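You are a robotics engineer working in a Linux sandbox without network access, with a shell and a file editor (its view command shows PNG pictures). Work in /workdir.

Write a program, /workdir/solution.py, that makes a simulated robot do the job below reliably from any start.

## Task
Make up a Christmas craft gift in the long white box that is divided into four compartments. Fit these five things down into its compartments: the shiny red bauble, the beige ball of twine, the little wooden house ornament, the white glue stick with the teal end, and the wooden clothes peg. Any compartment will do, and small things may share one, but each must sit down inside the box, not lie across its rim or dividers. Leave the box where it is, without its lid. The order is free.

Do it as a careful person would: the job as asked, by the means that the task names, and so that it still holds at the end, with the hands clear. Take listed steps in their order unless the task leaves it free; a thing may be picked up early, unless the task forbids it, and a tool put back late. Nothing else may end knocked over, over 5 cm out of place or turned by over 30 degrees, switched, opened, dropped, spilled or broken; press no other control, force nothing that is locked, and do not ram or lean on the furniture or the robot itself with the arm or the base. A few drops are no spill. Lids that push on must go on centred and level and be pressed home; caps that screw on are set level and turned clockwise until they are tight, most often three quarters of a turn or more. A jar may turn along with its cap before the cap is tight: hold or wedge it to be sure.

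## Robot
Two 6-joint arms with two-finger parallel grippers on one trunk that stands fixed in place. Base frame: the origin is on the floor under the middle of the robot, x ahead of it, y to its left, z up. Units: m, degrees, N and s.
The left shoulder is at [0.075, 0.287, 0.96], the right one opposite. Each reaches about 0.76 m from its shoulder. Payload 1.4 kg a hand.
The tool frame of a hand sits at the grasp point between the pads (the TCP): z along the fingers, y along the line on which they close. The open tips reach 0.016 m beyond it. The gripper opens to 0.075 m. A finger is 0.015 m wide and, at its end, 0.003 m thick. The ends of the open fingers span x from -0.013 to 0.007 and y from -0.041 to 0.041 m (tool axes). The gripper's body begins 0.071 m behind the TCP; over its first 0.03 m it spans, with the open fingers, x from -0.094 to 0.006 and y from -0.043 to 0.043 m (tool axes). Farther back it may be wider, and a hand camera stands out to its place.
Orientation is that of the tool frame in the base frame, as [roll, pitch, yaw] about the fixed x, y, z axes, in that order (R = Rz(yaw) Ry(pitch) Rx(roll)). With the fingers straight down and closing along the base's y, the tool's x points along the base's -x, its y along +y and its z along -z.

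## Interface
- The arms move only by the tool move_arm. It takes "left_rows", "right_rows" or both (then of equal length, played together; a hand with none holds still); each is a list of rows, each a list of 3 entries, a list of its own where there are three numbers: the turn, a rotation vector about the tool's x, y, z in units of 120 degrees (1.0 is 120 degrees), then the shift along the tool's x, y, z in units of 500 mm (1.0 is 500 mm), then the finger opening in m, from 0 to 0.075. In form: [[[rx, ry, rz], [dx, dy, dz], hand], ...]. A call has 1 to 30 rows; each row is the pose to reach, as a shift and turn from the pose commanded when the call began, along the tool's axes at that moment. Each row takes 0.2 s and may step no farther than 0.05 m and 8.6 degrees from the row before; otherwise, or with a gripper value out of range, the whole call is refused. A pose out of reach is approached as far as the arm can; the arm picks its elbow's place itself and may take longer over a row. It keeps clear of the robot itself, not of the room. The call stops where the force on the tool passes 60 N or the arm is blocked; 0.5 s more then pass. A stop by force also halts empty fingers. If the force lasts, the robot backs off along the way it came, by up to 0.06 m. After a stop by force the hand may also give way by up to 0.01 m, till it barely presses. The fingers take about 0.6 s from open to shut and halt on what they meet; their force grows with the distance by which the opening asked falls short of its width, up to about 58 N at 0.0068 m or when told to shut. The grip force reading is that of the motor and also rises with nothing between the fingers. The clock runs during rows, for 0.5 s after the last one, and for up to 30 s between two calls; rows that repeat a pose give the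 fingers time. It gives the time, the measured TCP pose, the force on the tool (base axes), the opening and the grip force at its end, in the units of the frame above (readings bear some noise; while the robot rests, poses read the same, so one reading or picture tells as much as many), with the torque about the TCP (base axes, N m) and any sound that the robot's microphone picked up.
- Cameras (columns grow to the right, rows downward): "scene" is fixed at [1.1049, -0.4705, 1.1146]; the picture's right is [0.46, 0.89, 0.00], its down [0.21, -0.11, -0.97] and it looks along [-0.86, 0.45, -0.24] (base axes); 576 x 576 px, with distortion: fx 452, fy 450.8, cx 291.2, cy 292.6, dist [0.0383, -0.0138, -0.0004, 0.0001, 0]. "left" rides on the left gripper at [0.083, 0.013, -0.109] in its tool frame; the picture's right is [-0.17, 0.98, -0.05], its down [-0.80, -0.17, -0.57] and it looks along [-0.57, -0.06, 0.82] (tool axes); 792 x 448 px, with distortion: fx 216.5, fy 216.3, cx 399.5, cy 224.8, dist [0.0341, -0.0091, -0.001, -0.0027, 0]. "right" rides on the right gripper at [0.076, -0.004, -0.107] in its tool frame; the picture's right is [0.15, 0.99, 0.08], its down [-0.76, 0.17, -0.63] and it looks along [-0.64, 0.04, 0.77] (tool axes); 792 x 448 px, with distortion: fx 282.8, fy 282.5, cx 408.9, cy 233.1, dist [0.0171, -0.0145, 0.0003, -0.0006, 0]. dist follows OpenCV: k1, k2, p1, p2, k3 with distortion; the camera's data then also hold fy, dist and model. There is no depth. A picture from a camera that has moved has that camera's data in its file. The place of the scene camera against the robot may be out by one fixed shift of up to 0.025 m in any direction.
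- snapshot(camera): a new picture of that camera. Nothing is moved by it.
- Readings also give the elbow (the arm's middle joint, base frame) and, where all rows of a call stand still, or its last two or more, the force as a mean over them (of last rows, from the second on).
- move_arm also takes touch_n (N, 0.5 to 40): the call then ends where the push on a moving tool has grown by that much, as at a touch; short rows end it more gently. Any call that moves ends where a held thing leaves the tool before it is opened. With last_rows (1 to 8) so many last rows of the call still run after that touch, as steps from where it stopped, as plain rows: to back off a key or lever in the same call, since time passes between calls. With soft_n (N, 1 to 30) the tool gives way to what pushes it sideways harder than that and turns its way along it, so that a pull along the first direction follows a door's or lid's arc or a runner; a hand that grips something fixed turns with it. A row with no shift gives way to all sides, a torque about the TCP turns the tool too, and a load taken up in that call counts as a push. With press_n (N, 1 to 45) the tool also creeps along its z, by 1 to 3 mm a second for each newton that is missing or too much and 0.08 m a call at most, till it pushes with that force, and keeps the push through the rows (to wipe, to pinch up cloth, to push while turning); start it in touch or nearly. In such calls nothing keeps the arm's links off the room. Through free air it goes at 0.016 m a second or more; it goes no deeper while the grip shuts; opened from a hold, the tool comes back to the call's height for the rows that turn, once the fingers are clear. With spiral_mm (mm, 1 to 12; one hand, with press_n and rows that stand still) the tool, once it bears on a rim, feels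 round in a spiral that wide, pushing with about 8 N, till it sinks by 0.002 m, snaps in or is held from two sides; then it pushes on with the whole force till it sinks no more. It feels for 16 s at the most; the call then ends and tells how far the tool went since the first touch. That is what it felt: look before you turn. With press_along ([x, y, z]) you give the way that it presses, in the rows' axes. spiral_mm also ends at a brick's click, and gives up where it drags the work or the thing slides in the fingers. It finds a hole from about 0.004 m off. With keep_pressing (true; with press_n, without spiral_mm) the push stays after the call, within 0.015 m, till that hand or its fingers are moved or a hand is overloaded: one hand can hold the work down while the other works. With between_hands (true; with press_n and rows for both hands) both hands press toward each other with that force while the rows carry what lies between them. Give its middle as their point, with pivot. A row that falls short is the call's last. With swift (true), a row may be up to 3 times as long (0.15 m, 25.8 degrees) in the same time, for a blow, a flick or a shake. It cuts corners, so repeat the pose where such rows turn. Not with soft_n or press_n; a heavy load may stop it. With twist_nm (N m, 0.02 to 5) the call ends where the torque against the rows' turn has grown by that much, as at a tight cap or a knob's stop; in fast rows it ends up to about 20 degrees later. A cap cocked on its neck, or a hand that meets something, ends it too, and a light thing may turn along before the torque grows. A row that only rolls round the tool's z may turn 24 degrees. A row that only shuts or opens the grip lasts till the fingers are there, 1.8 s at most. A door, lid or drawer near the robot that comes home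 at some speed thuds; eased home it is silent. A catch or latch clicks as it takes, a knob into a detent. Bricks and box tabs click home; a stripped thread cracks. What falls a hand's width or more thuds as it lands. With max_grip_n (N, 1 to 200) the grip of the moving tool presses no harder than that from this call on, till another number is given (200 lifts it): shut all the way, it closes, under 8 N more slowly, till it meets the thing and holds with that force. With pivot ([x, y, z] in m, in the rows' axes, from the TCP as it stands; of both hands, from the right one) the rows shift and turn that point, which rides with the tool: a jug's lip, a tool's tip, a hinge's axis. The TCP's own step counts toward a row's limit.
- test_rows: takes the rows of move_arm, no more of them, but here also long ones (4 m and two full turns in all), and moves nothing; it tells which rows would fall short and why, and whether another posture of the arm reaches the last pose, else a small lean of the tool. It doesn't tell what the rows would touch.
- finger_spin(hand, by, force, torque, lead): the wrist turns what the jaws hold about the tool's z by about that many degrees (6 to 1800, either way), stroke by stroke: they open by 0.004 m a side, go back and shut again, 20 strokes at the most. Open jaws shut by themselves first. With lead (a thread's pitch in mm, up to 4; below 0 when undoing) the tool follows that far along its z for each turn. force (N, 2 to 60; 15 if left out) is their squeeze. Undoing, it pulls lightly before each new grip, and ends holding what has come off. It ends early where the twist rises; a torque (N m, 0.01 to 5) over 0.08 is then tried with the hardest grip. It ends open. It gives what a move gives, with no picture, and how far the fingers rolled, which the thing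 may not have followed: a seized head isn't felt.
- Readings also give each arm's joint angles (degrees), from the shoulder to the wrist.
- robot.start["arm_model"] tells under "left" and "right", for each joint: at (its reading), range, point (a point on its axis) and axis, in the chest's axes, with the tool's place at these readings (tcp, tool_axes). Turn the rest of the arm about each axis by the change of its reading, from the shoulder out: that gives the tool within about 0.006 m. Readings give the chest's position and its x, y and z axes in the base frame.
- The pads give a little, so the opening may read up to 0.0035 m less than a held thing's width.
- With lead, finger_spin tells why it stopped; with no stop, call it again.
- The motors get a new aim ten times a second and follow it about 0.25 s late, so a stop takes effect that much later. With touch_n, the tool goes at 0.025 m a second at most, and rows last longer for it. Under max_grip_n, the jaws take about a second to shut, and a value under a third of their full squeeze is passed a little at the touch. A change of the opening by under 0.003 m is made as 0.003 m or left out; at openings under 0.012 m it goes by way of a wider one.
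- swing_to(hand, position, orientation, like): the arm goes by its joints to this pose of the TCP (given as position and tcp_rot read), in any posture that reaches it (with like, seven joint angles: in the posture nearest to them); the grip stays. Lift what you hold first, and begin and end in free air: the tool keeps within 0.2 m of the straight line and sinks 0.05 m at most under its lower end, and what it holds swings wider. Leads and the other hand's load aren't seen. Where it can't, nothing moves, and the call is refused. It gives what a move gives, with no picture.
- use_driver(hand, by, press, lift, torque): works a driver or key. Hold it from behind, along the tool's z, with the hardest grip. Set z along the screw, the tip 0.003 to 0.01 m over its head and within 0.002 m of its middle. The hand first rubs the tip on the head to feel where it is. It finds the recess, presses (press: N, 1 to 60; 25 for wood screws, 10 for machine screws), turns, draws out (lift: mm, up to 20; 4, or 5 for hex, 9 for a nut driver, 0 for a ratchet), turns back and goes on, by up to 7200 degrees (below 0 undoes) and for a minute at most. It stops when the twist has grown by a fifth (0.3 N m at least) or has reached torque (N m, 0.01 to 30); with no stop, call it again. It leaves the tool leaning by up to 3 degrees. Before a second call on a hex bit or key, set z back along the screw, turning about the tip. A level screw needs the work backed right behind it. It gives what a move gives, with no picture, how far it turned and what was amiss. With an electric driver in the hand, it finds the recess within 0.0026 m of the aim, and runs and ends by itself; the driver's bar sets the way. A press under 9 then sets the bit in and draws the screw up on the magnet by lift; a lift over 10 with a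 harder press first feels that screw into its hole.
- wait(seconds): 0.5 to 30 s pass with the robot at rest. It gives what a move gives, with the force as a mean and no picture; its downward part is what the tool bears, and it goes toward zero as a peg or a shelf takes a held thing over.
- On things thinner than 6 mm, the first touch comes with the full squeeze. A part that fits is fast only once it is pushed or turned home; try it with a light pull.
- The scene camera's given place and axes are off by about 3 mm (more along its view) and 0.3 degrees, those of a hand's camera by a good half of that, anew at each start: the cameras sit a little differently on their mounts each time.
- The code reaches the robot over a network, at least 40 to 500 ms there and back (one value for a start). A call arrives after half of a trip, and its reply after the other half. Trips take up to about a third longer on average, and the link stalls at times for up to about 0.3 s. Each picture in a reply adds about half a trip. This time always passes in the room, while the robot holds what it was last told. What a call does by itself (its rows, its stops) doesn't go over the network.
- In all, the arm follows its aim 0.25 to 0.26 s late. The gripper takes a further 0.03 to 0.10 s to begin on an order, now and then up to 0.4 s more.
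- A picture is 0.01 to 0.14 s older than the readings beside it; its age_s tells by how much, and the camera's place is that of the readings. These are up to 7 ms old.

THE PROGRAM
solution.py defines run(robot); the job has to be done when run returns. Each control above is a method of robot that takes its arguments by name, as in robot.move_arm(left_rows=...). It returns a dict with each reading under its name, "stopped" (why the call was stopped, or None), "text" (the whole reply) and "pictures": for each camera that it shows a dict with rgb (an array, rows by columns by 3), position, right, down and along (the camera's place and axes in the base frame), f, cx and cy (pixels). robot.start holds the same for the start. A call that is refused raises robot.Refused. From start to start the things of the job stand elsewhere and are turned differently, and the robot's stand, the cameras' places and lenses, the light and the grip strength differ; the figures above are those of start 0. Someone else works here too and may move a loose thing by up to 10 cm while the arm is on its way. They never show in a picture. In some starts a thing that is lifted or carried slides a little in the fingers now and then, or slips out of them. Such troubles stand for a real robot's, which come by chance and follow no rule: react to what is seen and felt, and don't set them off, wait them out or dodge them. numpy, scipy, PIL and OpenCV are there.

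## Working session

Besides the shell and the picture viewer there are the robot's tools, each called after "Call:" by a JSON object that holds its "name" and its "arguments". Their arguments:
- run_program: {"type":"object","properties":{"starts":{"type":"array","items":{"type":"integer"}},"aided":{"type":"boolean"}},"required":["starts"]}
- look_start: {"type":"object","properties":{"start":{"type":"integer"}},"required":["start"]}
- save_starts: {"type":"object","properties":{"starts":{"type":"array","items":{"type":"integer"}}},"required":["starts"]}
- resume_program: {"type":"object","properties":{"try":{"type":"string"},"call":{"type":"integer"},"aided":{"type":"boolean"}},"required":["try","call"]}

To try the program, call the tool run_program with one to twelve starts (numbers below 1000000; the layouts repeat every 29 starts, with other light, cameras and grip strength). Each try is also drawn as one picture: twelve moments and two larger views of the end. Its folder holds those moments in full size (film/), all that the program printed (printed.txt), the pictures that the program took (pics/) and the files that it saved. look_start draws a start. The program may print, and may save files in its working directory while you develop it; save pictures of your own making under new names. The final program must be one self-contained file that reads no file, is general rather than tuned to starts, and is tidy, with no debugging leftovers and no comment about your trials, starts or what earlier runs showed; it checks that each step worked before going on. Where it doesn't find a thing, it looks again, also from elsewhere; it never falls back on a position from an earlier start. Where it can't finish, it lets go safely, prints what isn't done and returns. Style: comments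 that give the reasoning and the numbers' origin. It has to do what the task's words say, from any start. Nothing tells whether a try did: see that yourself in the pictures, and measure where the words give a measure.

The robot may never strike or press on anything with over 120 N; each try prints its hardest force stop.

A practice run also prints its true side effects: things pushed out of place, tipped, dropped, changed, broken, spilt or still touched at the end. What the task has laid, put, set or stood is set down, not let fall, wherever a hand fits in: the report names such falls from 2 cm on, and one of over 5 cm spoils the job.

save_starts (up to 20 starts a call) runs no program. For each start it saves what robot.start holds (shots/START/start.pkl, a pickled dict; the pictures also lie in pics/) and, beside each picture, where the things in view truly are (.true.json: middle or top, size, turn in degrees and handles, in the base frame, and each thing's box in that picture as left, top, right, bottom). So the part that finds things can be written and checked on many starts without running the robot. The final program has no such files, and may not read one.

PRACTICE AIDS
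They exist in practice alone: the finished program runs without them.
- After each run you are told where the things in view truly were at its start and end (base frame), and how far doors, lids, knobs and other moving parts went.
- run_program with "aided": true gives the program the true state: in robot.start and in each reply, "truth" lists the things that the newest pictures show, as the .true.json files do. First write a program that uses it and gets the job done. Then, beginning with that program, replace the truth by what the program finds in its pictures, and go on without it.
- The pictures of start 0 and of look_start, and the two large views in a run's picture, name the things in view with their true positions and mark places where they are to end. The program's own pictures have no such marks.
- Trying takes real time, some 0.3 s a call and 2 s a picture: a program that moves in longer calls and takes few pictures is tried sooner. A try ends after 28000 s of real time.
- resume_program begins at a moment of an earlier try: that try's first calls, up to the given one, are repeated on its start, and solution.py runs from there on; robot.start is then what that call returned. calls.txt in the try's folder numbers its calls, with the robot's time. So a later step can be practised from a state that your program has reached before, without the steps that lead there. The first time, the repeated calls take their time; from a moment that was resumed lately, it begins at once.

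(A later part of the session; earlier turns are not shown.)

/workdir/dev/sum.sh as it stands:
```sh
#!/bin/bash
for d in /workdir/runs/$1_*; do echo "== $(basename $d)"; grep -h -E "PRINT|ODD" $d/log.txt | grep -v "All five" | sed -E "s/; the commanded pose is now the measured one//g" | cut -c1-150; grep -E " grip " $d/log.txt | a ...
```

```bash
cd /workdir; dev/sum.sh 027; grep -v "   mv" runs/027_start124/log.txt | cut -c1-190 | head -230
```

```text
== 027_start124
[76 269s] PRINT The clothes peg: it is not where it was.
[89 315s] PRINT The clothes peg: it is not where it was.
[134 463s] PRINT The clothes peg: it is not where it was.
[206 630s] PRINT The glue stick: it is not where it was.
[271 759s] PRINT The red bauble: it is not where it was.
[366 920s] PRINT The wooden house: it is not where it was.
0.0/12.4/18.1 20.4/20.5/0.1 17.2/17.4/0.0 0.0/24.2/16.4 32.2/30.7/0.1 27.4/27.6/0.1 0.0/53.9/16.0 65.2/64.8/0.1 0.0/60.8/32.1 72.1/71.9/0.1 0.0/47.7/16.2 59.0/58.6/0.0 
34:peg:0.57 60:peg:0.00 72:peg:0.14 72:peg:0.15 74:peg:0.08 74:peg:0.29 76:peg:0.08 79:peg:0.45 79:peg:0.45 83:peg:0.31 85:peg:0.17 85:peg:0.17 87:peg:0.32 87:peg:0.35 89:peg:0.41 89:peg:0.41 89:peg:0.25 94:peg:0.31 94:peg:0.31 96:peg:0.30 96:peg:0.30 96:peg:0.45 113:peg:0.55 128:peg:0.00 130:peg:0.19 132:peg:0.06 132:peg:0.55 134:peg:0.00 139:peg:0.53 139:peg:0.53 143:peg:0.35 145:peg:0.57 145:peg:0.57 155:peg:0.59 155:peg:0.61 201:stick:0.12 204:stick:0.32 204:stick:0.49 259:bauble:0.01 271:bauble:0.18 364:house:0.43 375:house:0.54 412:peg:0.22 414:peg:0.28 414:stick:0.27 
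== 027_start125
0.0/12.0/17.0 20.0/20.0/0.0 16.7/16.8/0.0 0.0/24.0/18.0 32.0/32.0/0.1 28.7/28.8/0.1 0.0/54.0/17.6 65.3/64.8/0.0 0.0/60.8/34.6 72.1/71.6/0.0 0.0/47.6/17.7 58.9/58.8/0.1 
173:house:0.47 173:house:0.45 178:house:0.57 178:house:0.51 211:peg:0.22 215:bauble:0.56 217:bauble:0.60 217:twine:0.09 
== 027_start126
0.0/12.4/16.3 20.4/20.5/0.0 17.2/17.5/0.0 0.0/24.4/16.0 32.4/32.2/0.2 28.9/29.2/0.0 0.0/53.8/16.2 65.1/63.7/0.1 60.4/60.7/0.0 0.0/61.2/30.9 72.5/72.0/0.1 0.0/47.4/15.4 58.7/58.2/0.0 
17:house:0.55 141:bauble:0.55 141:bauble:0.60 143:peg:0.00 219:peg:0.10 
== 027_start127
0.0/11.0/25.4 19.0/19.0/0.1 15.7/16.0/0.1 0.0/24.0/16.0 32.0/31.6/0.0 28.3/28.8/0.0 0.0/54.0/17.0 65.3/65.0/0.1 0.0/61.0/33.8 72.3/72.0/0.1 0.0/47.6/15.6 58.9/58.8/0.0 
17:house:0.58 30:peg:0.52 69:stick:0.12 80:stick:0.19 226:peg:0.27 
== 027_start128
0.0/10.9/22.6 18.9/18.9/0.0 15.6/15.8/0.0 0.0/24.2/19.3 32.2/32.2/0.1 28.9/29.1/0.0 0.0/53.9/16.1 65.2/64.8/0.1 0.0/61.1/30.3 72.4/71.9/0.1 0.0/22.3/19.6 30.3/30.1/0.0 26.8/27.0/0.1 
94:peg:0.00 96:peg:0.45 210:peg:0.00 212:peg:0.48 
== 027_start129
[154 315s] PRINT The ball of twine: it is not where it was.
0.0/11.4/17.2 19.4/19.5/0.1 16.2/16.4/0.1 0.0/24.2/17.6 31.9/31.7/0.1 28.4/28.9/0.1 0.0/53.8/17.3 65.1/65.0/0.1 0.0/60.6/35.6 71.9/71.5/0.1 0.0/23.4/17.6 33.7/33.3/0.0 
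20:peg:0.61 99:peg:0.35 101:peg:0.47 151:twine:0.12 154:twine:0.17 
[1 2s] MEM 107
[2 2s]   pic 2 left tilt  1 cant   0 lean   0
[3 4s] MEM 164
[4 4s]   pic 4 left tilt 10 cant  -6 lean   8
[6 7s]   pic 6 left tilt 18 cant   1 lean  18
[7 10s] MEM 185
[8 10s]   pic 8 left tilt  8 cant  -4 lean   6
[8 10s] MEM 262
[8 10s]   box in pic 8 False 0.03 seen 1.00 [572.5  32.5 764.3] -10.9
[8 10s]   box in pic 4 False 0.03 seen 0.35 [572.5  32.5 764.3] -10.9
[8 10s]   box in pic 2 False -0.05 seen 0.38 [572.5  32.5 764.3] -10.9
[8 10s]  find_box False 26s
[11 42s]   pic 11 right tilt  1 cant   0 lean   0
[13 44s]   pic 13 right tilt 10 cant   6 lean   8
[15 47s]   pic 15 right tilt 18 cant  -1 lean  18
[17 50s]   pic 17 right tilt  6 cant   3 lean   4
[17 50s]   box in pic 17 True 0.46 seen 0.87 [539.7  34.3 768.6] -15.5
[17 50s]   box in pic 15 True 0.42 seen 0.43 [537.7  32.5 770. ] -15.5
[17 50s]   box in pic 13 None -0.01 seen 0.07 [537.7  32.5 770. ] -15.5
[17 50s]   box in pic 11 True 0.41 seen 0.89 [536.2  32.  771.4] -15.1
[17 50s] MEM 374
[17 50s]  find red bauble [8, 6, 4, 2, 17, 15, 13, 11] () -> 0.73 [ -45.4 -254.5   25.8] rpy[  5.  -9. -77.]  17s
[19 70s]   pic 19 right tilt  6 cant   3 lean   5
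[19 70s]   box in pic 19 True 0.45 seen 0.48 [536.3  32.2 770.8] -15.1
[19 70s]  find red bauble [19] (0.042, 0.75) -> 1.06 [ -45.  -253.8   26.3] rpy[-11. -15. -77.]  2s
[19 70s]  find glue stick [8, 6, 4, 2, 17, 15, 13, 11] () -> 1.13 [ 104.9 -270.9   12. ] rpy[-0.  0. 10.]  5s
[19 70s]  find ball of twine [8, 6, 4, 2, 17, 15, 13, 11] () -> 0.70 [-249.6  196.3   28.7] rpy[ 0.  0. 13.]  3s
[21 86s] MEM 438
[22 86s]   pic 22 left tilt  8 cant  -4 lean  -6
[22 86s]   box in pic 22 None -0.01 seen 0.02 [536.3  32.2 770.8] -15.1
[22 86s]  find ball of twine [22] (0.042, 0.75) -> 1.66 [-248.1  199.5   33.9] rpy[ 0.  0. 16.]  0s
[22 86s]  find wooden house [8, 6, 4, 2, 17, 15, 13, 11] () -> 0.64 [ 23.9 198.2  27.8] rpy[   0.    0. -117.]  18s
[23 106s] MEM 490
[24 106s]   pic 24 left tilt 27 cant   5 lean  27
[24 106s]   box in pic 24 False -0.04 seen 0.59 [536.3  32.2 770.8] -15.1
[26 110s]   pic 26 left tilt  1 cant   0 lean  -0
[28 112s]   pic 28 left tilt 11 cant  -6 lean   8
[30 115s]   pic 30 left tilt 18 cant   1 lean  18
[32 118s]   pic 32 left tilt  7 cant  -4 lean   6
[32 118s]   box in pic 32 False 0.05 seen 1.00 [536.5  32.1 770.8] -15.1
[32 118s]   box in pic 30 False -0.02 seen 0.61 [536.5  32.1 770.8] -15.1
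[32 118s]   box in pic 28 None 0.07 seen 0.17 [536.5  32.1 770.8] -15.1
[32 118s]   box in pic 26 False 0.17 seen 0.64 [536.5  32.1 770.8] -15.1
[32 118s]  find_box False 7s
[34 129s]   pic 34 left tilt 27 cant   5 lean  26
[34 129s]   box in pic 34 True 0.52 seen 0.43 [488.4  50.5 769.7] -14.9
[34 129s]  find wooden house [34] (0.042, 0.75) -> 0.89 [ 89.1 201.9  26.1] rpy[   0.   -0. -110.]  0s
[34 129s]  find clothes peg [8, 6, 4, 2, 17, 15, 13, 11] () -> 0.57 [-103.3 -155.9    4. ] rpy[  0.   0. 119.]  8s
[37 146s]   pic 37 right tilt 24 cant  -1 lean  24
[37 146s]   box in pic 37 False -0.00 seen 0.90 [488.4  50.5 769.7] -14.9
[39 149s]   pic 39 right tilt  1 cant   0 lean  -0
[41 152s]   pic 41 right tilt 10 cant   6 lean   8
[43 155s]   pic 43 right tilt 18 cant  -1 lean  18
[45 158s]   pic 45 right tilt  4 cant   2 lean   3
[45 158s]   box in pic 45 False -0.02 seen 0.89 [488.4  50.5 769.7] -14.9
[45 158s]   box in pic 43 False 0.01 seen 0.37 [488.4  50.5 769.7] -14.9
[45 158s]   box in pic 41 None -0.05 seen 0.07 [488.4  50.5 769.7] -14.9
[45 158s]   box in pic 39 False 0.03 seen 0.88 [488.4  50.5 769.7] -14.9
[45 158s]   box in pic 43 True 0.44 seen 0.52 [538.1  30.7 769.7] -15.0
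[45 158s]   box in pic 41 None 0.23 seen 0.13 [538.1  30.7 769.7] -15.0
[45 158s]   box in pic 39 True 0.42 seen 0.84 [537.2  30.4 770.2] -14.9
[45 158s]  find_box True 27s
[47 189s]   pic 47 right tilt 24 cant  -1 lean  24
[47 189s]   box in pic 47 True 0.46 seen 0.78 [537.7  30.9 769.8] -15.0
[47 189s]  find clothes peg [47] (0.042, 0.75) -> 1.16 [-155.5 -146.8    4. ] rpy[  0.   0. 119.]  0s
[47 189s] PLAN 7.6 L0 risk 0.6 pick tilt  3 cant  -0 lean   2 sk[-0.  0.] grasp [-8.8 -0.  14.2] place tilt 10 cant -10 lean   1 spot [-110.4    9.2   11.7] rpy[10. -1. 90.] room 15 3
[47 189s] PLAN 7.6 R1 risk 1.3 pick tilt 21 cant  -3 lean  21 sk[0. 0.] grasp [-14.3   0.   13.9] place tilt 20 cant  -3 lean  20 spot [-28.9  -7.1  22.5] rpy[ 0.  1. 85.] room 6 -0
[47 189s] PLAN 7.6 R3 risk 3.5 pick tilt 25 cant -19 lean  16 sk[0. 0.] grasp [-3.8  0.   6.8] place tilt 43 cant  13 lean  41 spot [101.4  16.1  45.5] rpy[-12.  25. -97.] room 5 -0
[47 189s] PLAN 7.6 L2 risk 0.7 pick tilt 30 cant   0 lean  30 sk[0. 0.] grasp [-4.   0.   5.8] place tilt 30 cant   2 lean  30 spot [33.7 -0.6 37.1] rpy[ 2. -1. 19.] room 2 6
[47 189s] PLAN 7.6 L0 risk 0.8 pick tilt 28 cant  -0 lean  28 sk[ 0. -0.] grasp [-3.7  4.6  7.1] place tilt 33 cant  -5 lean  33 spot [-93.7 -19.9  35.5] rpy[   6.   -5. -100.] room 9 1
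[50 214s]   pic 50 left tilt  7 cant   2 lean   7
[50 214s]   box in pic 50 False -0.10 seen 0.36 [537.7  30.9 769.8] -15.0
[52 218s]   pic 52 left tilt  1 cant   0 lean  -0
[54 221s]   pic 54 left tilt 10 cant  -6 lean   8
[56 224s]   pic 56 left tilt 18 cant   1 lean  18
[58 227s]   pic 58 left tilt  8 cant  -5 lean   7
[58 227s]   box in pic 58 False 0.16 seen 1.00 [537.9  30.8 769.8] -15.0
[58 227s]   box in pic 56 False 0.03 seen 0.62 [537.9  30.8 769.8] -15.0
[58 227s]   box in pic 54 None 0.12 seen 0.17 [537.9  30.8 769.8] -15.0
[58 227s]   box in pic 52 False 0.17 seen 0.67 [537.9  30.8 769.8] -15.0
[58 227s]   box in pic 56 True 0.49 seen 0.48 [481.   52.2 774.8] -15.0
[58 227s]   box in pic 54 None -0.09 seen 0.11 [481.   52.2 774.8] -15.0
[58 227s]   box in pic 52 True 0.48 seen 0.79 [481.4  50.9 773.3] -14.8
[58 227s]  find_box True 7s
[60 238s]   pic 60 left tilt  9 cant   3 lean   9
[60 238s]   box in pic 60 False -0.06 seen 0.32 [481.4  50.9 773.3] -14.8
[60 238s]  find clothes peg [60] (0.02, 0.45) -> 0.00 [ -96.5 -151.     4. ] rpy[  0.   0. 119.]  0s
[62 241s]   pic 62 left tilt  7 cant   4 lean   6
[62 241s]   box in pic 62 False -0.05 seen 0.29 [481.4  50.9 773.3] -14.8
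[64 245s]   pic 64 left tilt  1 cant   0 lean  -0
[66 248s]   pic 66 left tilt 11 cant  -6 lean   8
[68 251s]   pic 68 left tilt 18 cant   1 lean  18
[70 254s]   pic 70 left tilt  9 cant  -5 lean   8
[70 254s]   box in pic 70 True 0.47 seen 0.99 [481.7  50.7 773.5] -14.8
[70 254s]   box in pic 68 True 0.41 seen 0.48 [481.5  52.2 773.9] -14.8
[70 254s]   box in pic 66 None -0.10 seen 0.11 [481.5  52.2 773.9] -14.8
[70 254s]   box in pic 64 True 0.46 seen 0.77 [481.6  52.  773.4] -14.7
[72 258s]   pic 72 left tilt  8 cant   4 lean   7
[72 258s]   box in pic 72 False -0.04 seen 0.27 [481.6  52.  773.4] -14.7
[72 258s]  find clothes peg [72] (0.042, 0.75) -> 0.14 [ -96.6 -152.     4. ] rpy[  0.   0. 119.]  1s
[72 258s]  find clothes peg [72] (0.126, 0.75) -> 0.15 [ -96.6 -152.     4. ] rpy[  0.   0. 119.]  2s
[74 264s]   pic 74 left tilt 13 cant  -9 lean  10
[74 264s]   box in pic 74 True 0.46 seen 0.77 [481.9  51.3 773.3] -14.7
[74 264s]  find clothes peg [74] (0.042, 0.75) -> 0.08 [ -97.1 -151.5    4. ] rpy[  0.   0. 119.]  1s
[74 264s]  find clothes peg [74] (0.126, 0.75) -> 0.29 [ -97.1 -151.5    4. ] rpy[  0.   0. 119.]  2s
[76 269s]   pic 76 left tilt 17 cant -17 lean   0
[76 269s]   box in pic 76 True 0.40 seen 0.58 [481.9  51.3 773.3] -14.7
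[76 269s]  find clothes peg [76] (0.042, 0.75) -> 0.08 [ -97.2 -151.4    4. ] rpy[  0.   0. 119.]  1s
[76 269s]  find clothes peg [76] (0.126, 0.75) -> 0.99 [-155.9 -148.3    4. ] rpy[  0.   0. 119.]  1s
[76 269s] PRINT The clothes peg: it is not where it was.
[79 274s]   pic 79 left tilt  4 cant  -4 lean  -0
[79 274s]   box in pic 79 True 0.42 seen 0.48 [482.   51.1 773.1] -14.8
[79 274s]  find clothes peg [79] (0.042, 0.75) -> 0.45 [-155.9 -148.2    4. ] rpy[  0.   0. 119.]  1s
[79 274s]  find clothes peg [79] (0.126, 0.75) -> 0.45 [-155.9 -148.2    4. ] rpy[  0.   0. 119.]  2s
[81 280s]   pic 81 left tilt 21 cant -20 lean   4
[81 280s]   box in pic 81 True 0.46 seen 0.41 [482.   51.2 773. ] -14.8
[81 280s]  find clothes peg [81] (0.042, 0.75) -> 0.84 [-156.2 -147.3    4. ] rpy[  0.   0. 119.]  1s
[81 280s] PLAN 6.4 L2 risk 0.5 pick tilt  3 cant  -0 lean   3 sk[-0.  0.] grasp [ 1.1  0.  13.6] place tilt 10 cant  10 lean   4 spot [43.2  5.7 11.2] rpy[-10.   1.  87.] room 15 3
[81 280s] PLAN 6.4 R1 risk 1.0 pick tilt 13 cant  -3 lean  13 sk[ 1. -0.] grasp [-13.5  -0.   11. ] place tilt 13 cant  -3 lean  13 spot [-30.    0.4  21.4] rpy[ 0. -0. 87.] room 12 -0
[81 280s] PLAN 6.4 L0 risk 2.1 pick tilt 38 cant -17 lean  34 sk[-0. -0.] grasp [-3.4 -0.   8. ] place tilt  9 cant   8 lean   1 spot [-103.6   19.6   37.5] rpy[-25.  24. -79.] room 2 2
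[81 280s] PLAN 6.4 L3 risk 0.6 pick tilt 32 cant   0 lean  32 sk[-0.  0.] grasp [-5.1  0.   2.4] place tilt 31 cant  -1 lean  31 spot [100.8   0.9  36.8] rpy[-1.  1. 17.] room 2 4
[81 280s] PLAN 6.4 L2 risk 0.6 pick tilt 28 cant  -0 lean  28 sk[-0.  0.] grasp [-4.4  4.6  4.6] place tilt 26 cant  -9 lean  24 spot [ 26.4 -18.5  37.3] rpy[ -4.  -9. -95.] room 10 2
[83 302s]   pic 83 left tilt  3 cant  -0 lean   3
[83 302s]   box in pic 83 True 0.44 seen 0.41 [482.2  51.3 773.2] -14.8
[83 302s]  find clothes peg [83] (0.02, 0.45) -> 0.31 [-156.3 -147.5    4. ] rpy[  0.   0. 119.]  0s
[85 305s]   pic 85 left tilt 10 cant   3 lean  10
[85 305s]   box in pic 85 True 0.45 seen 0.34 [483.6  49.8 773.1] -13.9
[85 305s]  find clothes peg [85] (0.042, 0.75) -> 0.17 [-160.3 -143.9    4. ] rpy[  0.   0. 118.]  1s
[85 305s]  find clothes peg [85] (0.126, 0.75) -> 0.17 [-160.3 -143.9    4. ] rpy[  0.   0. 118.]  1s
[87 309s]   pic 87 left tilt  2 cant  -1 lean   2
[87 309s]   box in pic 87 True 0.35 seen 0.80 [481.3  51.9 773. ] -13.6
[87 309s]  find clothes peg [87] (0.042, 0.75) -> 0.32 [-158.2 -144.7    4. ] rpy[  0.   0. 118.]  1s
[87 309s]  find clothes peg [87] (0.126, 0.75) -> 0.35 [-158.2 -144.7    4. ] rpy[  0.   0. 118.]  2s
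[89 315s]   pic 89 left tilt 18 cant -16 lean   8
[89 315s]   box in pic 89 True 0.33 seen 0.52 [483.5  50.1 772.7] -14.7
[89 315s]  find clothes peg [89] (0.042, 0.75) -> 0.41 [-158.1 -146.4    4. ] rpy[  0.   0. 119.]  1s
[89 315s]  find clothes peg [89] (0.126, 0.75) -> 0.41 [-158.1 -146.4    4. ] rpy[  0.   0. 119.]  2s
[89 315s]  find clothes peg [85, 87, 89] (0.168,) -> 0.25 [-158.1 -146.4    4. ] rpy[  0.   0. 119.]  6s
[89 315s] PRINT The clothes peg: it is not where it was.
[92 328s]   pic 92 left tilt 14 cant -14 lean   3
[92 328s]   box in pic 92 True 0.43 seen 0.48 [483.2  50.5 772.7] -14.6
[92 328s]  find clothes peg [92] (0.042, 0.75) -> 0.72 [-157.8 -146.6    4. ] rpy[  0.   0. 119.]  1s
[92 328s]  find clothes peg [92] (0.126, 0.75) -> 0.72 [-157.8 -146.6    4. ] rpy[  0.   0. 119.]  2s
[94 333s]   pic 94 left tilt  2 cant   2 lean  -0
[94 333s]   box in pic 94 True 0.44 seen 0.49 [483.4  50.7 772.6] -14.7
[94 333s]  find clothes peg [94] (0.042, 0.75) -> 0.31 [-157.7 -147.1    4. ] rpy[  0.   0. 119.]  1s
[94 333s]  find clothes peg [94] (0.126, 0.75) -> 0.31 [-157.7 -147.1    4. ] rpy[  0.   0. 119.]  2s
[96 337s]   pic 96 left tilt 15 cant  15 lean  -4
[96 337s]   box in pic 96 True 0.51 seen 0.32 [483.4  51.  772.7] -14.7
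[96 337s]  find clothes peg [96] (0.042, 0.75) -> 0.30 [-157.8 -147.2    4. ] rpy[  0.   0. 119.]  1s
[96 337s]  find clothes peg [96] (0.126, 0.75) -> 0.30 [-157.8 -147.2    4. ] rpy[  0.   0. 119.]  2s
[96 337s]  find clothes peg [92, 94, 96] (0.168,) -> 0.45 [-157.8 -147.2    4. ] rpy[  0.   0. 119.]  6s
[98 348s]   pic 98 left tilt  1 cant   0 lean  -0
[100 351s]   pic 100 left tilt 10 cant  -6 lean   8
[102 354s]   pic 102 left tilt 18 cant   1 lean  18
[104 357s]   pic 104 left tilt  9 cant  -5 lean   8
[104 357s]   box in pic 104 True 0.46 seen 1.00 [483.9  50.1 771.9] -14.7
[104 357s]   box in pic 102 True 0.41 seen 0.47 [483.1  52.2 771.5] -14.7
[104 357s]   box in pic 100 None -0.10 seen 0.11 [483.1  52.2 771.5] -14.7
[104 357s]   box in pic 98 True 0.44 seen 0.77 [483.4  51.6 771. ] -14.6
[107 363s]   pic 107 right tilt  1 cant  -0 lean  -0
[109 366s]   pic 109 right tilt 10 cant   6 lean   8
[111 369s]   pic 111 right tilt 18 cant  -1 lean  18
[113 372s]   pic 113 right tilt  4 cant   2 lean   3
[113 372s]   box in pic 113 False -0.02 seen 0.91 [483.4  51.6 771. ] -14.7
[113 372s]   box in pic 111 False -0.04 seen 0.36 [483.4  51.6 771. ] -14.7
[113 372s]   box in pic 109 None -0.03 seen 0.07 [483.4  51.6 771. ] -14.7
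[113 372s]   box in pic 107 False 0.06 seen 0.86 [483.4  51.6 771. ] -14.7
[113 372s]   box in pic 111 True 0.43 seen 0.52 [535.3  33.8 771.2] -14.9
[113 372s]   box in pic 109 None 0.44 seen 0.12 [535.3  33.8 771.2] -14.9
[113 372s]   box in pic 107 True 0.43 seen 0.87 [535.1  34.  771.2] -14.9
[113 372s]  find_box True 25s
[113 372s]  find clothes peg [104, 102, 100, 98, 113, 111, 109, 107] () -> 0.55 [-155.9 -148.     4. ] rpy[  0.   0. 119.]  10s
[115 403s]   pic 115 right tilt  2 cant   1 lean   2
[115 403s]   box in pic 115 True 0.47 seen 0.78 [535.1  34.  771.1] -14.9
[115 403s]  find clothes peg [115] (0.042, 0.75) -> 1.08 [-156.2 -147.     4. ] rpy[  0.   0. 119.]  0s
[115 403s] PLAN 8.5 L1 risk 0.5 pick tilt  3 cant   0 lean   3 sk[-0. -0.] grasp [-2.   0.  13.9] place tilt  8 cant   6 lean   5 spot [-27.6   2.3  11.5] rpy[-6.  3. 89.] room 20 4
[115 403s] PLAN 8.5 R0 risk 1.2 pick tilt 16 cant  -0 lean  16 sk[0. 0.] grasp [-17.    0.   12.2] place tilt 11 cant  -4 lean  11 spot [-95.    2.7  22. ] rpy[-4.  5. 86.] room 10 -1
[115 403s] PLAN 8.5 R3 risk 3.2 pick tilt 23 cant -17 lean  16 sk[ 0. -0.] grasp [-3.6 -0.   7.5] place tilt 41 cant  14 lean  39 spot [101.1  19.5  42.9] rpy[-12.  23. -96.] room 5 -1
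[115 403s] PLAN 8.5 L2 risk 0.5 pick tilt 29 cant   0 lean  29 sk[-0. -0.] grasp [-5.3  0.   1.7] place tilt 30 cant   4 lean  30 spot [33.5  6.  34.7] rpy[ 3. -2. 17.] room 2 4
[115 403s] PLAN 8.5 L1 risk 0.4 pick tilt 28 cant  -0 lean  28 sk[-0. -0.] grasp [-4.7  4.6  3.6] place tilt 20 cant   2 lean  20 spot [-40.8  12.9  34.7] rpy[ -8.   2. -89.] room 9 4
[118 430s]   pic 118 left tilt  9 cant   3 lean   9
[118 430s]   box in pic 118 False -0.01 seen 0.33 [535.1  34.  771.1] -14.9
[120 433s]   pic 120 left tilt  1 cant   0 lean  -0
[122 436s]   pic 122 left tilt 10 cant  -6 lean   8
[124 439s]   pic 124 left tilt 18 cant   1 lean  18
[126 442s]   pic 126 left tilt 10 cant  -5 lean   8
[126 442s]   box in pic 126 True 0.34 seen 0.99 [536.3  33.7 771. ] -14.9
[126 442s]   box in pic 124 False 0.20 seen 0.62 [536.3  33.7 771. ] -14.9
[126 442s]   box in pic 122 None -0.03 seen 0.20 [536.3  33.7 771. ] -14.9
[126 442s]   box in pic 120 False 0.21 seen 0.60 [536.3  33.7 771. ] -14.9
[126 442s]   box in pic 124 True 0.45 seen 0.49 [478.1  50.  770.7] -15.1
[126 442s]   box in pic 122 None -0.09 seen 0.12 [478.1  50.  770.7] -15.1
[126 442s]   box in pic 120 True 0.44 seen 0.75 [478.3  49.7 770.4] -15.0
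[126 442s]  find_box True 6s
[128 452s]   pic 128 left tilt 10 cant   3 lean   9
[128 452s]   box in pic 128 True 0.50 seen 0.26 [485.8  53.5 770.4] -14.3
[128 452s]  find clothes peg [128] (0.02, 0.45) -> 0.00 [-104.9 -152.2    4. ] rpy[  0.   0. 118.]  0s
[129 455s] MEM 517
[130 455s]   pic 130 left tilt 10 cant   4 lean   9
[130 455s]   box in pic 130 None 0.05 seen 0.09 [485.8  53.5 770.4] -14.3
[130 455s]  find clothes peg [130] (0.042, 0.75) -> 0.19 [-104.9 -152.2    4. ] rpy[  0.   0. 118.]  1s
[130 455s]  find clothes peg [130] (0.126, 0.75) -> 0.64 [-104.9 -152.2    4. ] rpy[  0.   0. 118.]  1s
[132 459s]   pic 132 left tilt 17 cant  11 lean  12
[132 459s]   box in pic 132 True 0.54 seen 0.26 [476.   48.  770.4] -14.8
[132 459s]  find clothes peg [132] (0.042, 0.75) -> 0.06 [ -95.5 -145.3    4. ] rpy[  0.   0. 119.]  0s
[132 459s]  find clothes peg [132] (0.126, 0.75) -> 0.55 [ -95.5 -145.3    4. ] rpy[  0.   0. 119.]  1s
[134 463s]   pic 134 left tilt 27 cant   7 lean  26
[134 463s]   box in pic 134 True 0.53 seen 0.52 [478.4  46.6 770.5] -15.8
[134 463s]  find clothes peg [134] (0.042, 0.75) -> 0.00 [ -95.7 -146.2    4. ] rpy[  0.   0. 120.]  0s
[134 463s]  find clothes peg [134] (0.126, 0.75) -> 0.92 [-155.2 -149.     4. ] rpy[  0.   0. 120.]  1s
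[134 463s] PRINT The clothes peg: it is not where it was.
[137 468s]   pic 137 left tilt 17 cant   6 lean  16
[137 468s]   box in pic 137 True 0.49 seen 0.36 [476.6  47.5 770.7] -14.6
[137 468s]  find clothes peg [137] (0.042, 0.75) -> 0.68 [-156.3 -146.1    4. ] rpy[  0.   0. 119.]  1s
[137 468s]  find clothes peg [137] (0.126, 0.75) -> 0.68 [-156.3 -146.1    4. ] rpy[  0.   0. 119.]  2s
[139 472s]   pic 139 left tilt 22 cant  11 lean  19
[139 472s]   box in pic 139 True 0.49 seen 0.66 [476.7  47.2 770.7] -14.5
[139 472s]  find clothes peg [139] (0.042, 0.75) -> 0.53 [-156.6 -145.7    4. ] rpy[  0.   0. 119.]  1s
[139 472s]  find clothes peg [139] (0.126, 0.75) -> 0.53 [-156.6 -145.7    4. ] rpy[  0.   0. 119.]  2s
[141 476s]   pic 141 left tilt 12 cant  -5 lean  11
[141 476s]   box in pic 141 True 0.36 seen 0.57 [476.4  48.2 770.8] -14.5
[141 476s]  find clothes peg [141] (0.042, 0.75) -> 0.72 [-156.2 -146.4    4. ] rpy[  0.   0. 118.]  1s
[141 476s]  find clothes peg [141] (0.126, 0.75) -> 0.72 [-156.2 -146.4    4. ] rpy[  0.   0. 118.]  1s
[141 476s]  find clothes peg [137, 139, 141] (0.168,) -> 0.66 [-155.8 -147.9    4. ] rpy[  0.   0. 119.]  5s
[141 476s] PLAN 8.4 L2 risk 0.5 pick tilt  2 cant   0 lean   1 sk[ 0. -0.] grasp [-11.    0.   14.6] place tilt  8 cant   7 lean   5 spot [40.3 13.8 10.9] rpy[-7.  3. 88.] room 10 3
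[141 476s] PLAN 8.4 R0 risk 1.0 pick tilt 10 cant  -3 lean  10 sk[0. 0.] grasp [-17.5   0.   11. ] place tilt  9 cant   7 lean   5 spot [-105.7   -5.8   21.2] rpy[10.  5. 91.] room 7 0
[141 476s] PLAN 8.4 L1 risk 1.9 pick tilt 45 cant -15 lean  42 sk[-0.  0.] grasp [-3.6  0.   7.3] place tilt  9 cant   6 lean   6 spot [-35.   17.6  36.5] rpy[-28.  23. -80.] room 3 0
[141 476s] PLAN 8.4 L3 risk 0.6 pick tilt 30 cant   0 lean  30 sk[-0. -0.] grasp [-5.7 -0.   0.4] place tilt 31 cant  -1 lean  31 spot [101.4  -1.2  33.9] rpy[  0.  -1. -75.] room 2 4
[141 476s] PLAN 8.4 L2 risk 0.5 pick tilt 29 cant  -0 lean  29 sk[-0.  0.] grasp [-4.8  4.6  3.4] place tilt 23 cant -10 lean  21 spot [ 26.5 -12.5  36.6] rpy[ -7. -10. -94.] room 9 4
```

View /workdir/runs/027_start124/film.png

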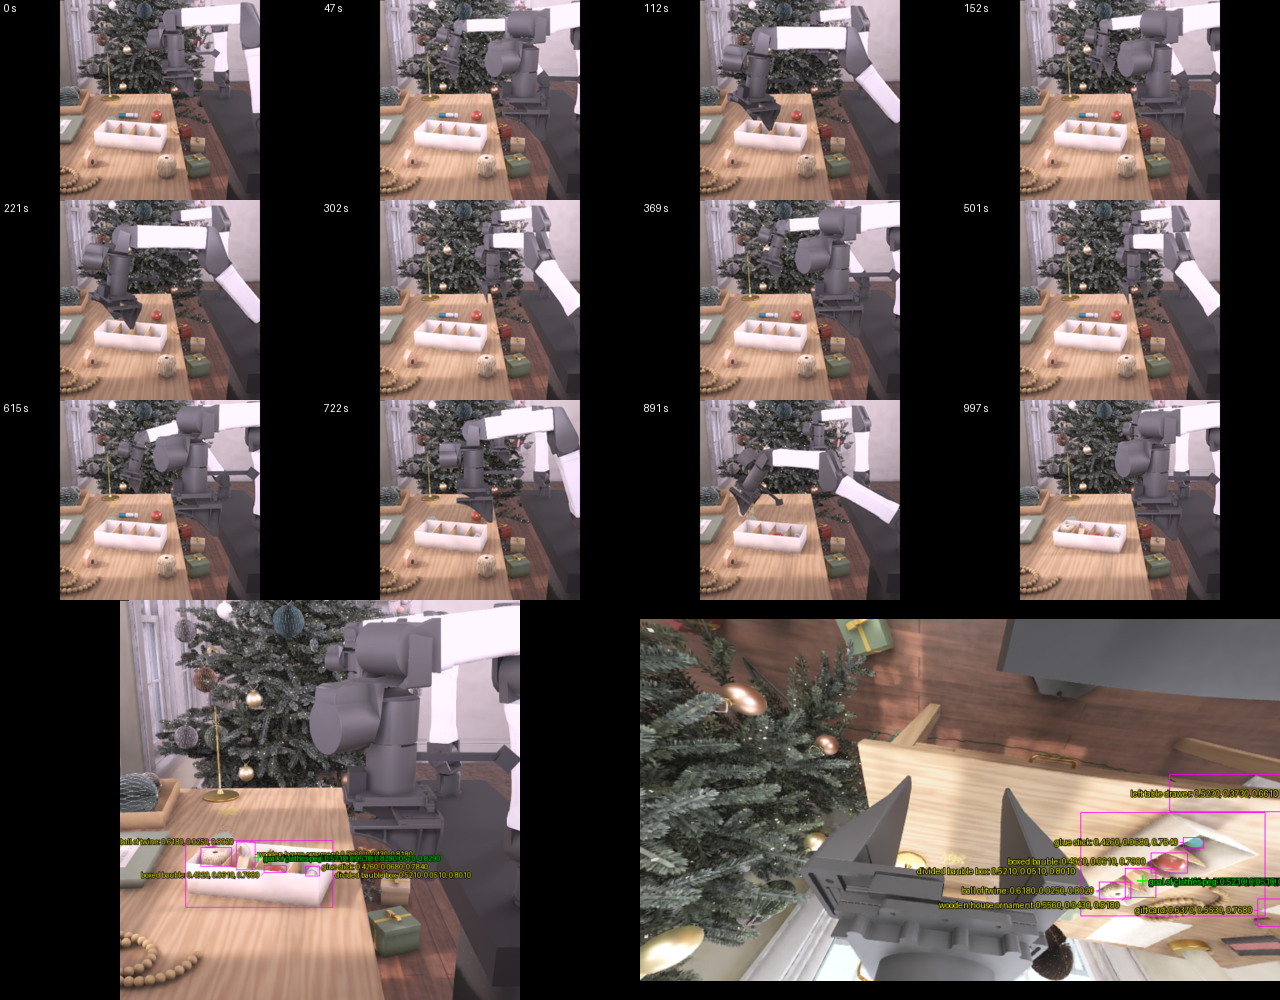

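```bash
cd /workdir; cat parts/30_view.py | sed -n 1,260p; cat dev/offl.py dev/rerun.py
```

```text
# ------------------------------------------------------------------ pictures

FAINT_EDGE = 1.5  # Lab units a pixel; the wood's grain stays mostly under this


def ramp(value, zero, one):
    return np.clip((value - zero) / (one - zero), 0, 1)


def sample(image, pixels):
    """Bilinear values of an image at pixels (n, m, 2)."""
    return cv2.remap(image, pixels.astype(np.float32), None, cv2.INTER_LINEAR)


def dots(image):
    """By how much each pixel tops a whole ring round it; edges and lines do not."""
    away = np.hypot(*np.mgrid[-8:9, -8:9]).round()
    return image - np.min([cv2.dilate(image, np.uint8(away == radius)) for radius in (4, 8)], 0)


class View:
    """A picture from a hand, with its lens, its camera's pose and what it shows of edges."""

    def __init__(self, picture, hand=None, gap=None):
        self.hand, self.gap, self.joints = hand, gap, None
        self.rgb = np.ascontiguousarray(picture["rgb"], np.uint8)
        self.size = np.array(self.rgb.shape[1::-1])
        self.focal = np.array([picture["f"], picture.get("fy", picture["f"])])
        self.centre = np.array([picture["cx"], picture["cy"]])
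        self.lens = np.asarray(picture.get("dist", np.zeros(5)))
        axes = np.array([picture["right"], picture["down"], picture["along"]]).T
        self.pose = pose(turn(turn_vector(axes)), picture["position"])
        self.usable = np.zeros(self.rgb.shape[:2], np.uint8)
        self.usable[3:-3, 3:-3] = 1
        lab = cv2.cvtColor(self.rgb.astype(np.float32) / 255, cv2.COLOR_RGB2Lab)
        # Shadows and wood grain mostly change lightness, so hue counts for more.
        self.lab = cv2.GaussianBlur(lab, (0, 0), 0.7) * np.float32([1, 1.5, 1.5])
        self.fields, self.colours = {}, {}

    def pixels(self, points):
        """Pixels of points in the camera's own frame."""
        depth = np.maximum(points[..., 2], 5 * MM)
        x, y = points[..., 0] / depth, points[..., 1] / depth
        k1, k2, p1, p2, k3 = self.lens
        # The lens polynomial only holds out to the picture's corners.
        r2 = np.minimum(x * x + y * y, norm(0.55 * self.size / self.focal) ** 2)
        inside = r2 / (x * x + y * y + 1e-12)
        gain = 1 + r2 * (k1 + r2 * (k2 + r2 * k3)) + 2 * inside * (p1 * y + p2 * x)
        return np.stack([x * gain + p2 * r2, y * gain + p1 * r2], -1) * self.focal + self.centre

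    def project(self, points):
        return self.pixels(apply(inverse(self.pose), points))

    def index(self, pixels):
        """Flat index of the nearest pixel; what lies outside lands on the border."""
        column = np.clip(pixels[..., 0] + 0.5, 0, self.size[0] - 1).astype(np.int32)
        row = np.clip(pixels[..., 1] + 0.5, 0, self.size[1] - 1).astype(np.int32)
        return row * np.int32(self.size[0]) + column

    def shows(self, pixels):
        return self.usable.ravel()[self.index(pixels)] > 0

    def unhidden(self, points, others):
        """Which points (camera's frame) lie behind none of the (shape, pose) pairs."""
        shown = points[:, 2] > 20 * MM
        for shape, where in others:
            local = inverse(where) @ self.pose
            shown[shown] = ~shape.hides(apply(local, points[shown]), local[:3, 3])
        return shown

    def has_in_sight(self, points, others=()):
        return self.shows(self.pixels(points)) & self.unhidden(points, others)

    def blank(self, shape, where, border=4):
        """Leave out the pixels that a shape covers."""
        for part in shape.parts:
            corners = self.project(apply(where, part.corners)).round().astype(np.int32)
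            hull = cv2.convexHull(corners)
            cv2.fillConvexPoly(self.usable, hull, 0)
            cv2.polylines(self.usable, [hull], True, 0, 2 * border)
        self.fields = {}

    def without_edges(self, shape, where):
        """A copy that leaves out the pixels along a shape's edges."""
        view = copy(self)
        view.usable, view.fields = self.usable.copy(), {}
        _, points, pixels, steps = self.outline(shape, where[None])
        pieces = np.stack([pixels - steps / 2, pixels + steps / 2], 1)[self.has_in_sight(points)]
        cv2.polylines(view.usable, list(pieces.round().astype(np.int32)), False, 0, 5)
        return view

    def edges(self):
        """Edge directions as complex numbers of twice their angle, at most 1 long."""
        squares = ((cv2.Scharr(self.lab, -1, 1, 0) + 1j * cv2.Scharr(self.lab, -1, 0, 1)) / 32) ** 2
        return squares.sum(-1) / (abs(squares).sum(-1) + FAINT_EDGE ** 2)

    def threads(self):
        """The same for thin lines: they differ in like manner from both their sides."""
        pixels, field = np.indices(self.size).T, 0
        for x, y in ring(1, 1, 16)[:8]:
            one, other = (sample(self.lab, pixels + (away * x, away * y)) - self.lab
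                          for away in (-3.5, 3.5))
            power = np.maximum((one * other - (one - other) ** 2 / 4).sum(-1), 0)
            field = field + (x + 1j * y) ** 2 * power / 4
        return field / (abs(field) + FAINT_EDGE ** 2)

    def field(self, kind, blur):
        """Edges or threads, blurred. Clutter of all directions then averages to nothing,
        and taking off the wide mean cancels the wood's grain."""
        if (kind, blur) not in self.fields:
            field = np.complex64(kind(self) * self.usable)[..., None].view(np.float32)
            near, wide = (cv2.GaussianBlur(field, (0, 0), width) for width in (blur, 6 + blur))
            self.fields = dict(list(self.fields.items())[-1:])  # they are large: keep two
            self.fields[kind, blur] = ((near - wide) * self.usable[..., None]).view(np.complex64)
        return self.fields[kind, blur].ravel()

    def colour(self, name):
        """How much each pixel looks like a colour or texture (0 to 1). Hues are taken
        against the table's, the commonest warm one, which undoes the camera's cast."""
        if not self.colours:
            logs = np.log(cv2.GaussianBlur(self.rgb.astype(np.float32), (0, 0), 0.8) + 4)
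            red, blue = logs[..., 0] - logs[..., 1], logs[..., 2] - logs[..., 1]
            light = logs.mean(-1)
            table = self.usable > 0
            table &= light > np.percentile(light[table], 25)
            table &= red - blue > np.median((red - blue)[table])
            red, blue = red - np.median(red[table]), blue - np.median(blue[table])
            detail = cv2.GaussianBlur(np.abs(light - cv2.GaussianBlur(light, (0, 0), 2)), (0, 0), 2)
            spot = cv2.getStructuringElement(cv2.MORPH_ELLIPSE, (19, 19))
            self.colours = {
                "warmth": self.rgb @ np.float32([1, 0, -0.5]),
                # Brown is redder than the table, too, but short of blue by as much.
                "red": ramp(red, 0.13, 0.27) * ramp(red + blue, 0.05, 0.25),
                "teal": ramp(-red, 0.28, 0.43) * ramp(blue - red, 0.38, 0.55),
                "white": ramp(blue - red, 0.15, 0.35) * ramp(-red, 0.55, 0.4),
                "wood": ramp(np.abs(red), 0.3, 0.18) * ramp(np.abs(blue), 0.36, 0.22),
                "wound": ramp(np.abs(red + 0.05), 0.35, 0.25) * ramp(detail, 0.002, 0.008),
                "spring": ramp(dots(blue - red + 0.3 * light), 0.03, 0.15),
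                "slit": ramp(cv2.morphologyEx(light, cv2.MORPH_BLACKHAT, spot), 0.04, 0.2)}
        return self.colours[name].ravel()

    def outline(self, shape, poses):
        """A shape's visible edge points at each pose: the pose's index, the point in
        the camera's frame, its pixel, and its piece of edge in pixels."""
        local = inverse(self.pose) @ poses
        which, edge = shape.outline(inverse(local)[:, :3, 3])
        rotation = local[which, :3, :3]
        points = np.einsum("nij,nj->ni", rotation, shape.edges[edge, :3]) + local[which, :3, 3]
        steps = np.einsum("nij,nj->ni", rotation, shape.edges[edge, 3:6])
        pixels = self.pixels(points)
        return which, points, pixels, (self.pixels(points + 0.1 * steps) - pixels) * 10

    def slid(self, points, shifts):
        """Pixel index of points (camera's frame) under each small shift (outer frame)."""
        pixels = self.pixels(points)
        rates = np.stack([self.pixels(points + MM * axis) - pixels
                          for axis in self.pose[:3, :3]], 1).astype(np.float32)
        moved = (shifts / MM).astype(np.float32) @ rates
        return self.index(moved + pixels[:, None].astype(np.float32))

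    def tint(self, colour, inside, poses, shifts, others=()):
        """How many of a thing's points have this colour, and how many are in sight
        (as poses x shifts)."""
        points = apply(inverse(self.pose) @ poses, inside).reshape(-1, 3)
        index = self.slid(points, shifts)
        shown = self.usable.ravel()[index] * self.unhidden(points, others)[:, None]
        size = len(poses), len(inside), len(shifts)
        return np.array([(self.colour(colour)[index] * shown).reshape(size).sum(1),
                         shown.reshape(size).sum(1)])

    def match(self, shape, poses, shifts=np.zeros((1, 3)), blur=0.6, others=(), kind=edges):
        """How well the outline lies on edges for each pose and small shift, and how
        much of it is in sight (both 0 to 1, as poses x shifts)."""
        which, points, _, steps = self.outline(shape, poses)
        length = np.minimum(norm(steps), 15)  # beside the camera, pieces grow without bound
        weight = length / np.bincount(which, length, len(poses))[which]
        weight *= self.unhidden(points, others)
        wanted = (unit(steps) @ [-1j, -1]) ** 2 * weight
        index = self.slid(points, shifts)
        first = np.searchsorted(which, np.arange(len(poses)))
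        scores = (self.field(kind, blur)[index] * wanted.astype(np.complex64)[:, None]).real
        seen = self.usable.ravel()[index] * weight.astype(np.float32)[:, None]
        return np.add.reduceat(scores, first), np.add.reduceat(seen, first)

    def edge_offsets(self, pixels, steps, width):
        """How far across each piece of outline the picture's edge lies, looking about
        `width` pixels to either side: normals, offsets and their trust (0 to 1)."""
        along = unit(steps)
        across = along[:, ::-1] * [1, -1]
        offsets = np.arange(-np.ceil(3 * width + 2), np.ceil(3 * width + 2) + 0.1, 0.5)
        line = pixels[:, None] + offsets[:, None] * across[:, None]
        shades = sum(sample(self.lab, line + slide * along[:, None]) for slide in range(-2, 3)) / 5
        slope = norm(shades[:, 4:] - shades[:, :-4]) / 2
        before, here, after = slope[:, :-2], slope[:, 1:-1], slope[:, 2:]
        peak = (here > before) & (here >= after) & self.shows(line[:, 3:-3])
        place = offsets[3:-3] + peak * 0.25 * (after - before) / (2 * here - before - after + 1e-9)
        # Strong edges outvote faint ones, near ones far ones.
        strength = here ** 2 / (here ** 2 + (2 * FAINT_EDGE) ** 2)
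        votes = peak * strength * np.exp(-0.5 * (place / width) ** 2)
        best = votes.argmax(1)[:, None]
        vote = np.take_along_axis(votes, best, 1)[:, 0]
        return across, np.take_along_axis(place, best, 1)[:, 0], vote / (votes.sum(1) + 0.15)

    def pull(self, shape, where, width, others=()):
        """Normal equations for the twist (in the thing's frame) that lays its outline
        on the picture's edges."""
        _, points, pixels, steps = self.outline(shape, where[None])
        keep = self.has_in_sight(points, others)
        if not keep.any():
            return np.zeros((6, 6)), np.zeros(6)
        points, pixels, steps = points[keep], pixels[keep], steps[keep]
        across, offset, trust = self.edge_offsets(pixels, steps, width)
        local = inverse(self.pose) @ where
        rate = np.stack([((self.pixels(points + 0.1 * MM * axis) - pixels) * across).sum(-1)
                         for axis in local[:3, :3].T], -1) / (0.1 * MM)
        rate = np.hstack([rate, np.cross(apply(inverse(local), points), rate)])
        # Neighbouring points err together: count 15 px of edge as one measurement.
        weight = trust * norm(steps) / 15 / (0.5 * width) ** 2
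        return rate.T @ (rate * weight[:, None]), rate.T @ (offset * weight)


def fit(views, shape, where, spread, widths=(3, 2, 1.5, 1, 1, 1), expected=None, others=()):
    """Refine a shape's pose on the edges of some views.

    `spread` is the covariance of its twist from `expected`, in its own frame.
    Returns the pose and the information matrix that the pictures gave.
    """
    expected = where if expected is None else expected
    firmness = np.linalg.inv(spread)
    for width in widths:
        pulls = [view.pull(shape, where, width, others) for view in views]
        known, push = sum(p[0] for p in pulls), sum(p[1] for p in pulls)
        home = untwist(inverse(where) @ expected)
        where = where @ twist(np.linalg.solve(known + firmness, push + firmness @ home))
    return where, known


def carried(matrix):
    """The 6 x 6 matrix that takes a twist in a pose's own frame to the outer frame."""
    rotation, place = matrix[:3, :3], matrix[:3, 3]
    return np.block([[rotation, np.cross(place, rotation.T).T], [np.zeros((3, 3)), rotation]])


def covariance(shift, angle, frame=np.eye(4)):
    """Covariance of a twist with these spreads (mm, degrees) along a frame's axes."""
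    root = carried(frame) * np.r_[np.ones(3) * shift * MM, np.ones(3) * angle * DEG]
    return root @ root.T


def grid(*axes):
    return np.stack(np.meshgrid(*axes, indexing="ij"), -1).reshape(-1, len(axes))
# offline calibration of a recorded run: yields (n, view, calibration, truth)
from lib import *
def offline(run_,upto=10**9):
    rec=pickle.load(open(f'/workdir/runs/{run_}/rec.pkl','rb'));cal=Calibration(rec[0]);last=rec[0];batch=[];truth={t['name']:t for t in rec[0].get('truth',[])};k=0
    for n,r in enumerate(rec[1:upto+1],1):
        if 'left_position' in r: last=r;continue
        (h,p),=r['pictures'].items();truth={**truth,**{t['name']:t for t in r.get('truth',[])}}
        v=View(p,h,last[h+'_finger_gap']);v.joints=backward(h,v.pose@inverse(cal.mount[h]));v.n=n;k+=1
        if k<=8: cal.sight_fingers(v)
        v.pose=cal.eye(h);v.blank(gripper_shape(v.gap),pose())
        if k<=8:
            batch.insert(0,v)
            if k%4==0: cal.locate_box(batch,[]);batch=[]
            continue
        cal.sight_box(v);v.pose=cal.camera(v);v.listed=[t['name'] for t in r.get('truth',[])]
        yield n,v,cal,truth
def truth_frame(cal,truth):
    b=truth[LONG['box']];B=pose(about(2,b['yaw']*DEG),b['centre'][:2]+[b['centre'][2]-.0328]);E=cal.box()
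    if B[:3,0]@E[:3,0]<0:B=B@pose(about(2,np.pi))
    return E@inverse(B)
# replays a recorded run through a built file: python rerun.py file run
import os; os.environ["OMP_NUM_THREADS"]=os.environ["OPENBLAS_NUM_THREADS"]="1"
import sys,pickle
rec=pickle.load(open(f'/workdir/runs/{sys.argv[2]}/rec.pkl','rb'));src=open(sys.argv[1]).read();d='/tmp/re/'+sys.argv[2];os.makedirs(d,exist_ok=True);os.chdir(d)
exec(src);cv2.setNumThreads(1)
class Fake:
    class Refused(Exception):pass
    start=rec[0];n=0
    def move_arm(s,**k): s.n+=1;assert 'left_position' in rec[s.n];return rec[s.n]
    def snapshot(s,**k): s.n+=1;assert 'left_position' not in rec[s.n];return rec[s.n]
run(Fake())
```

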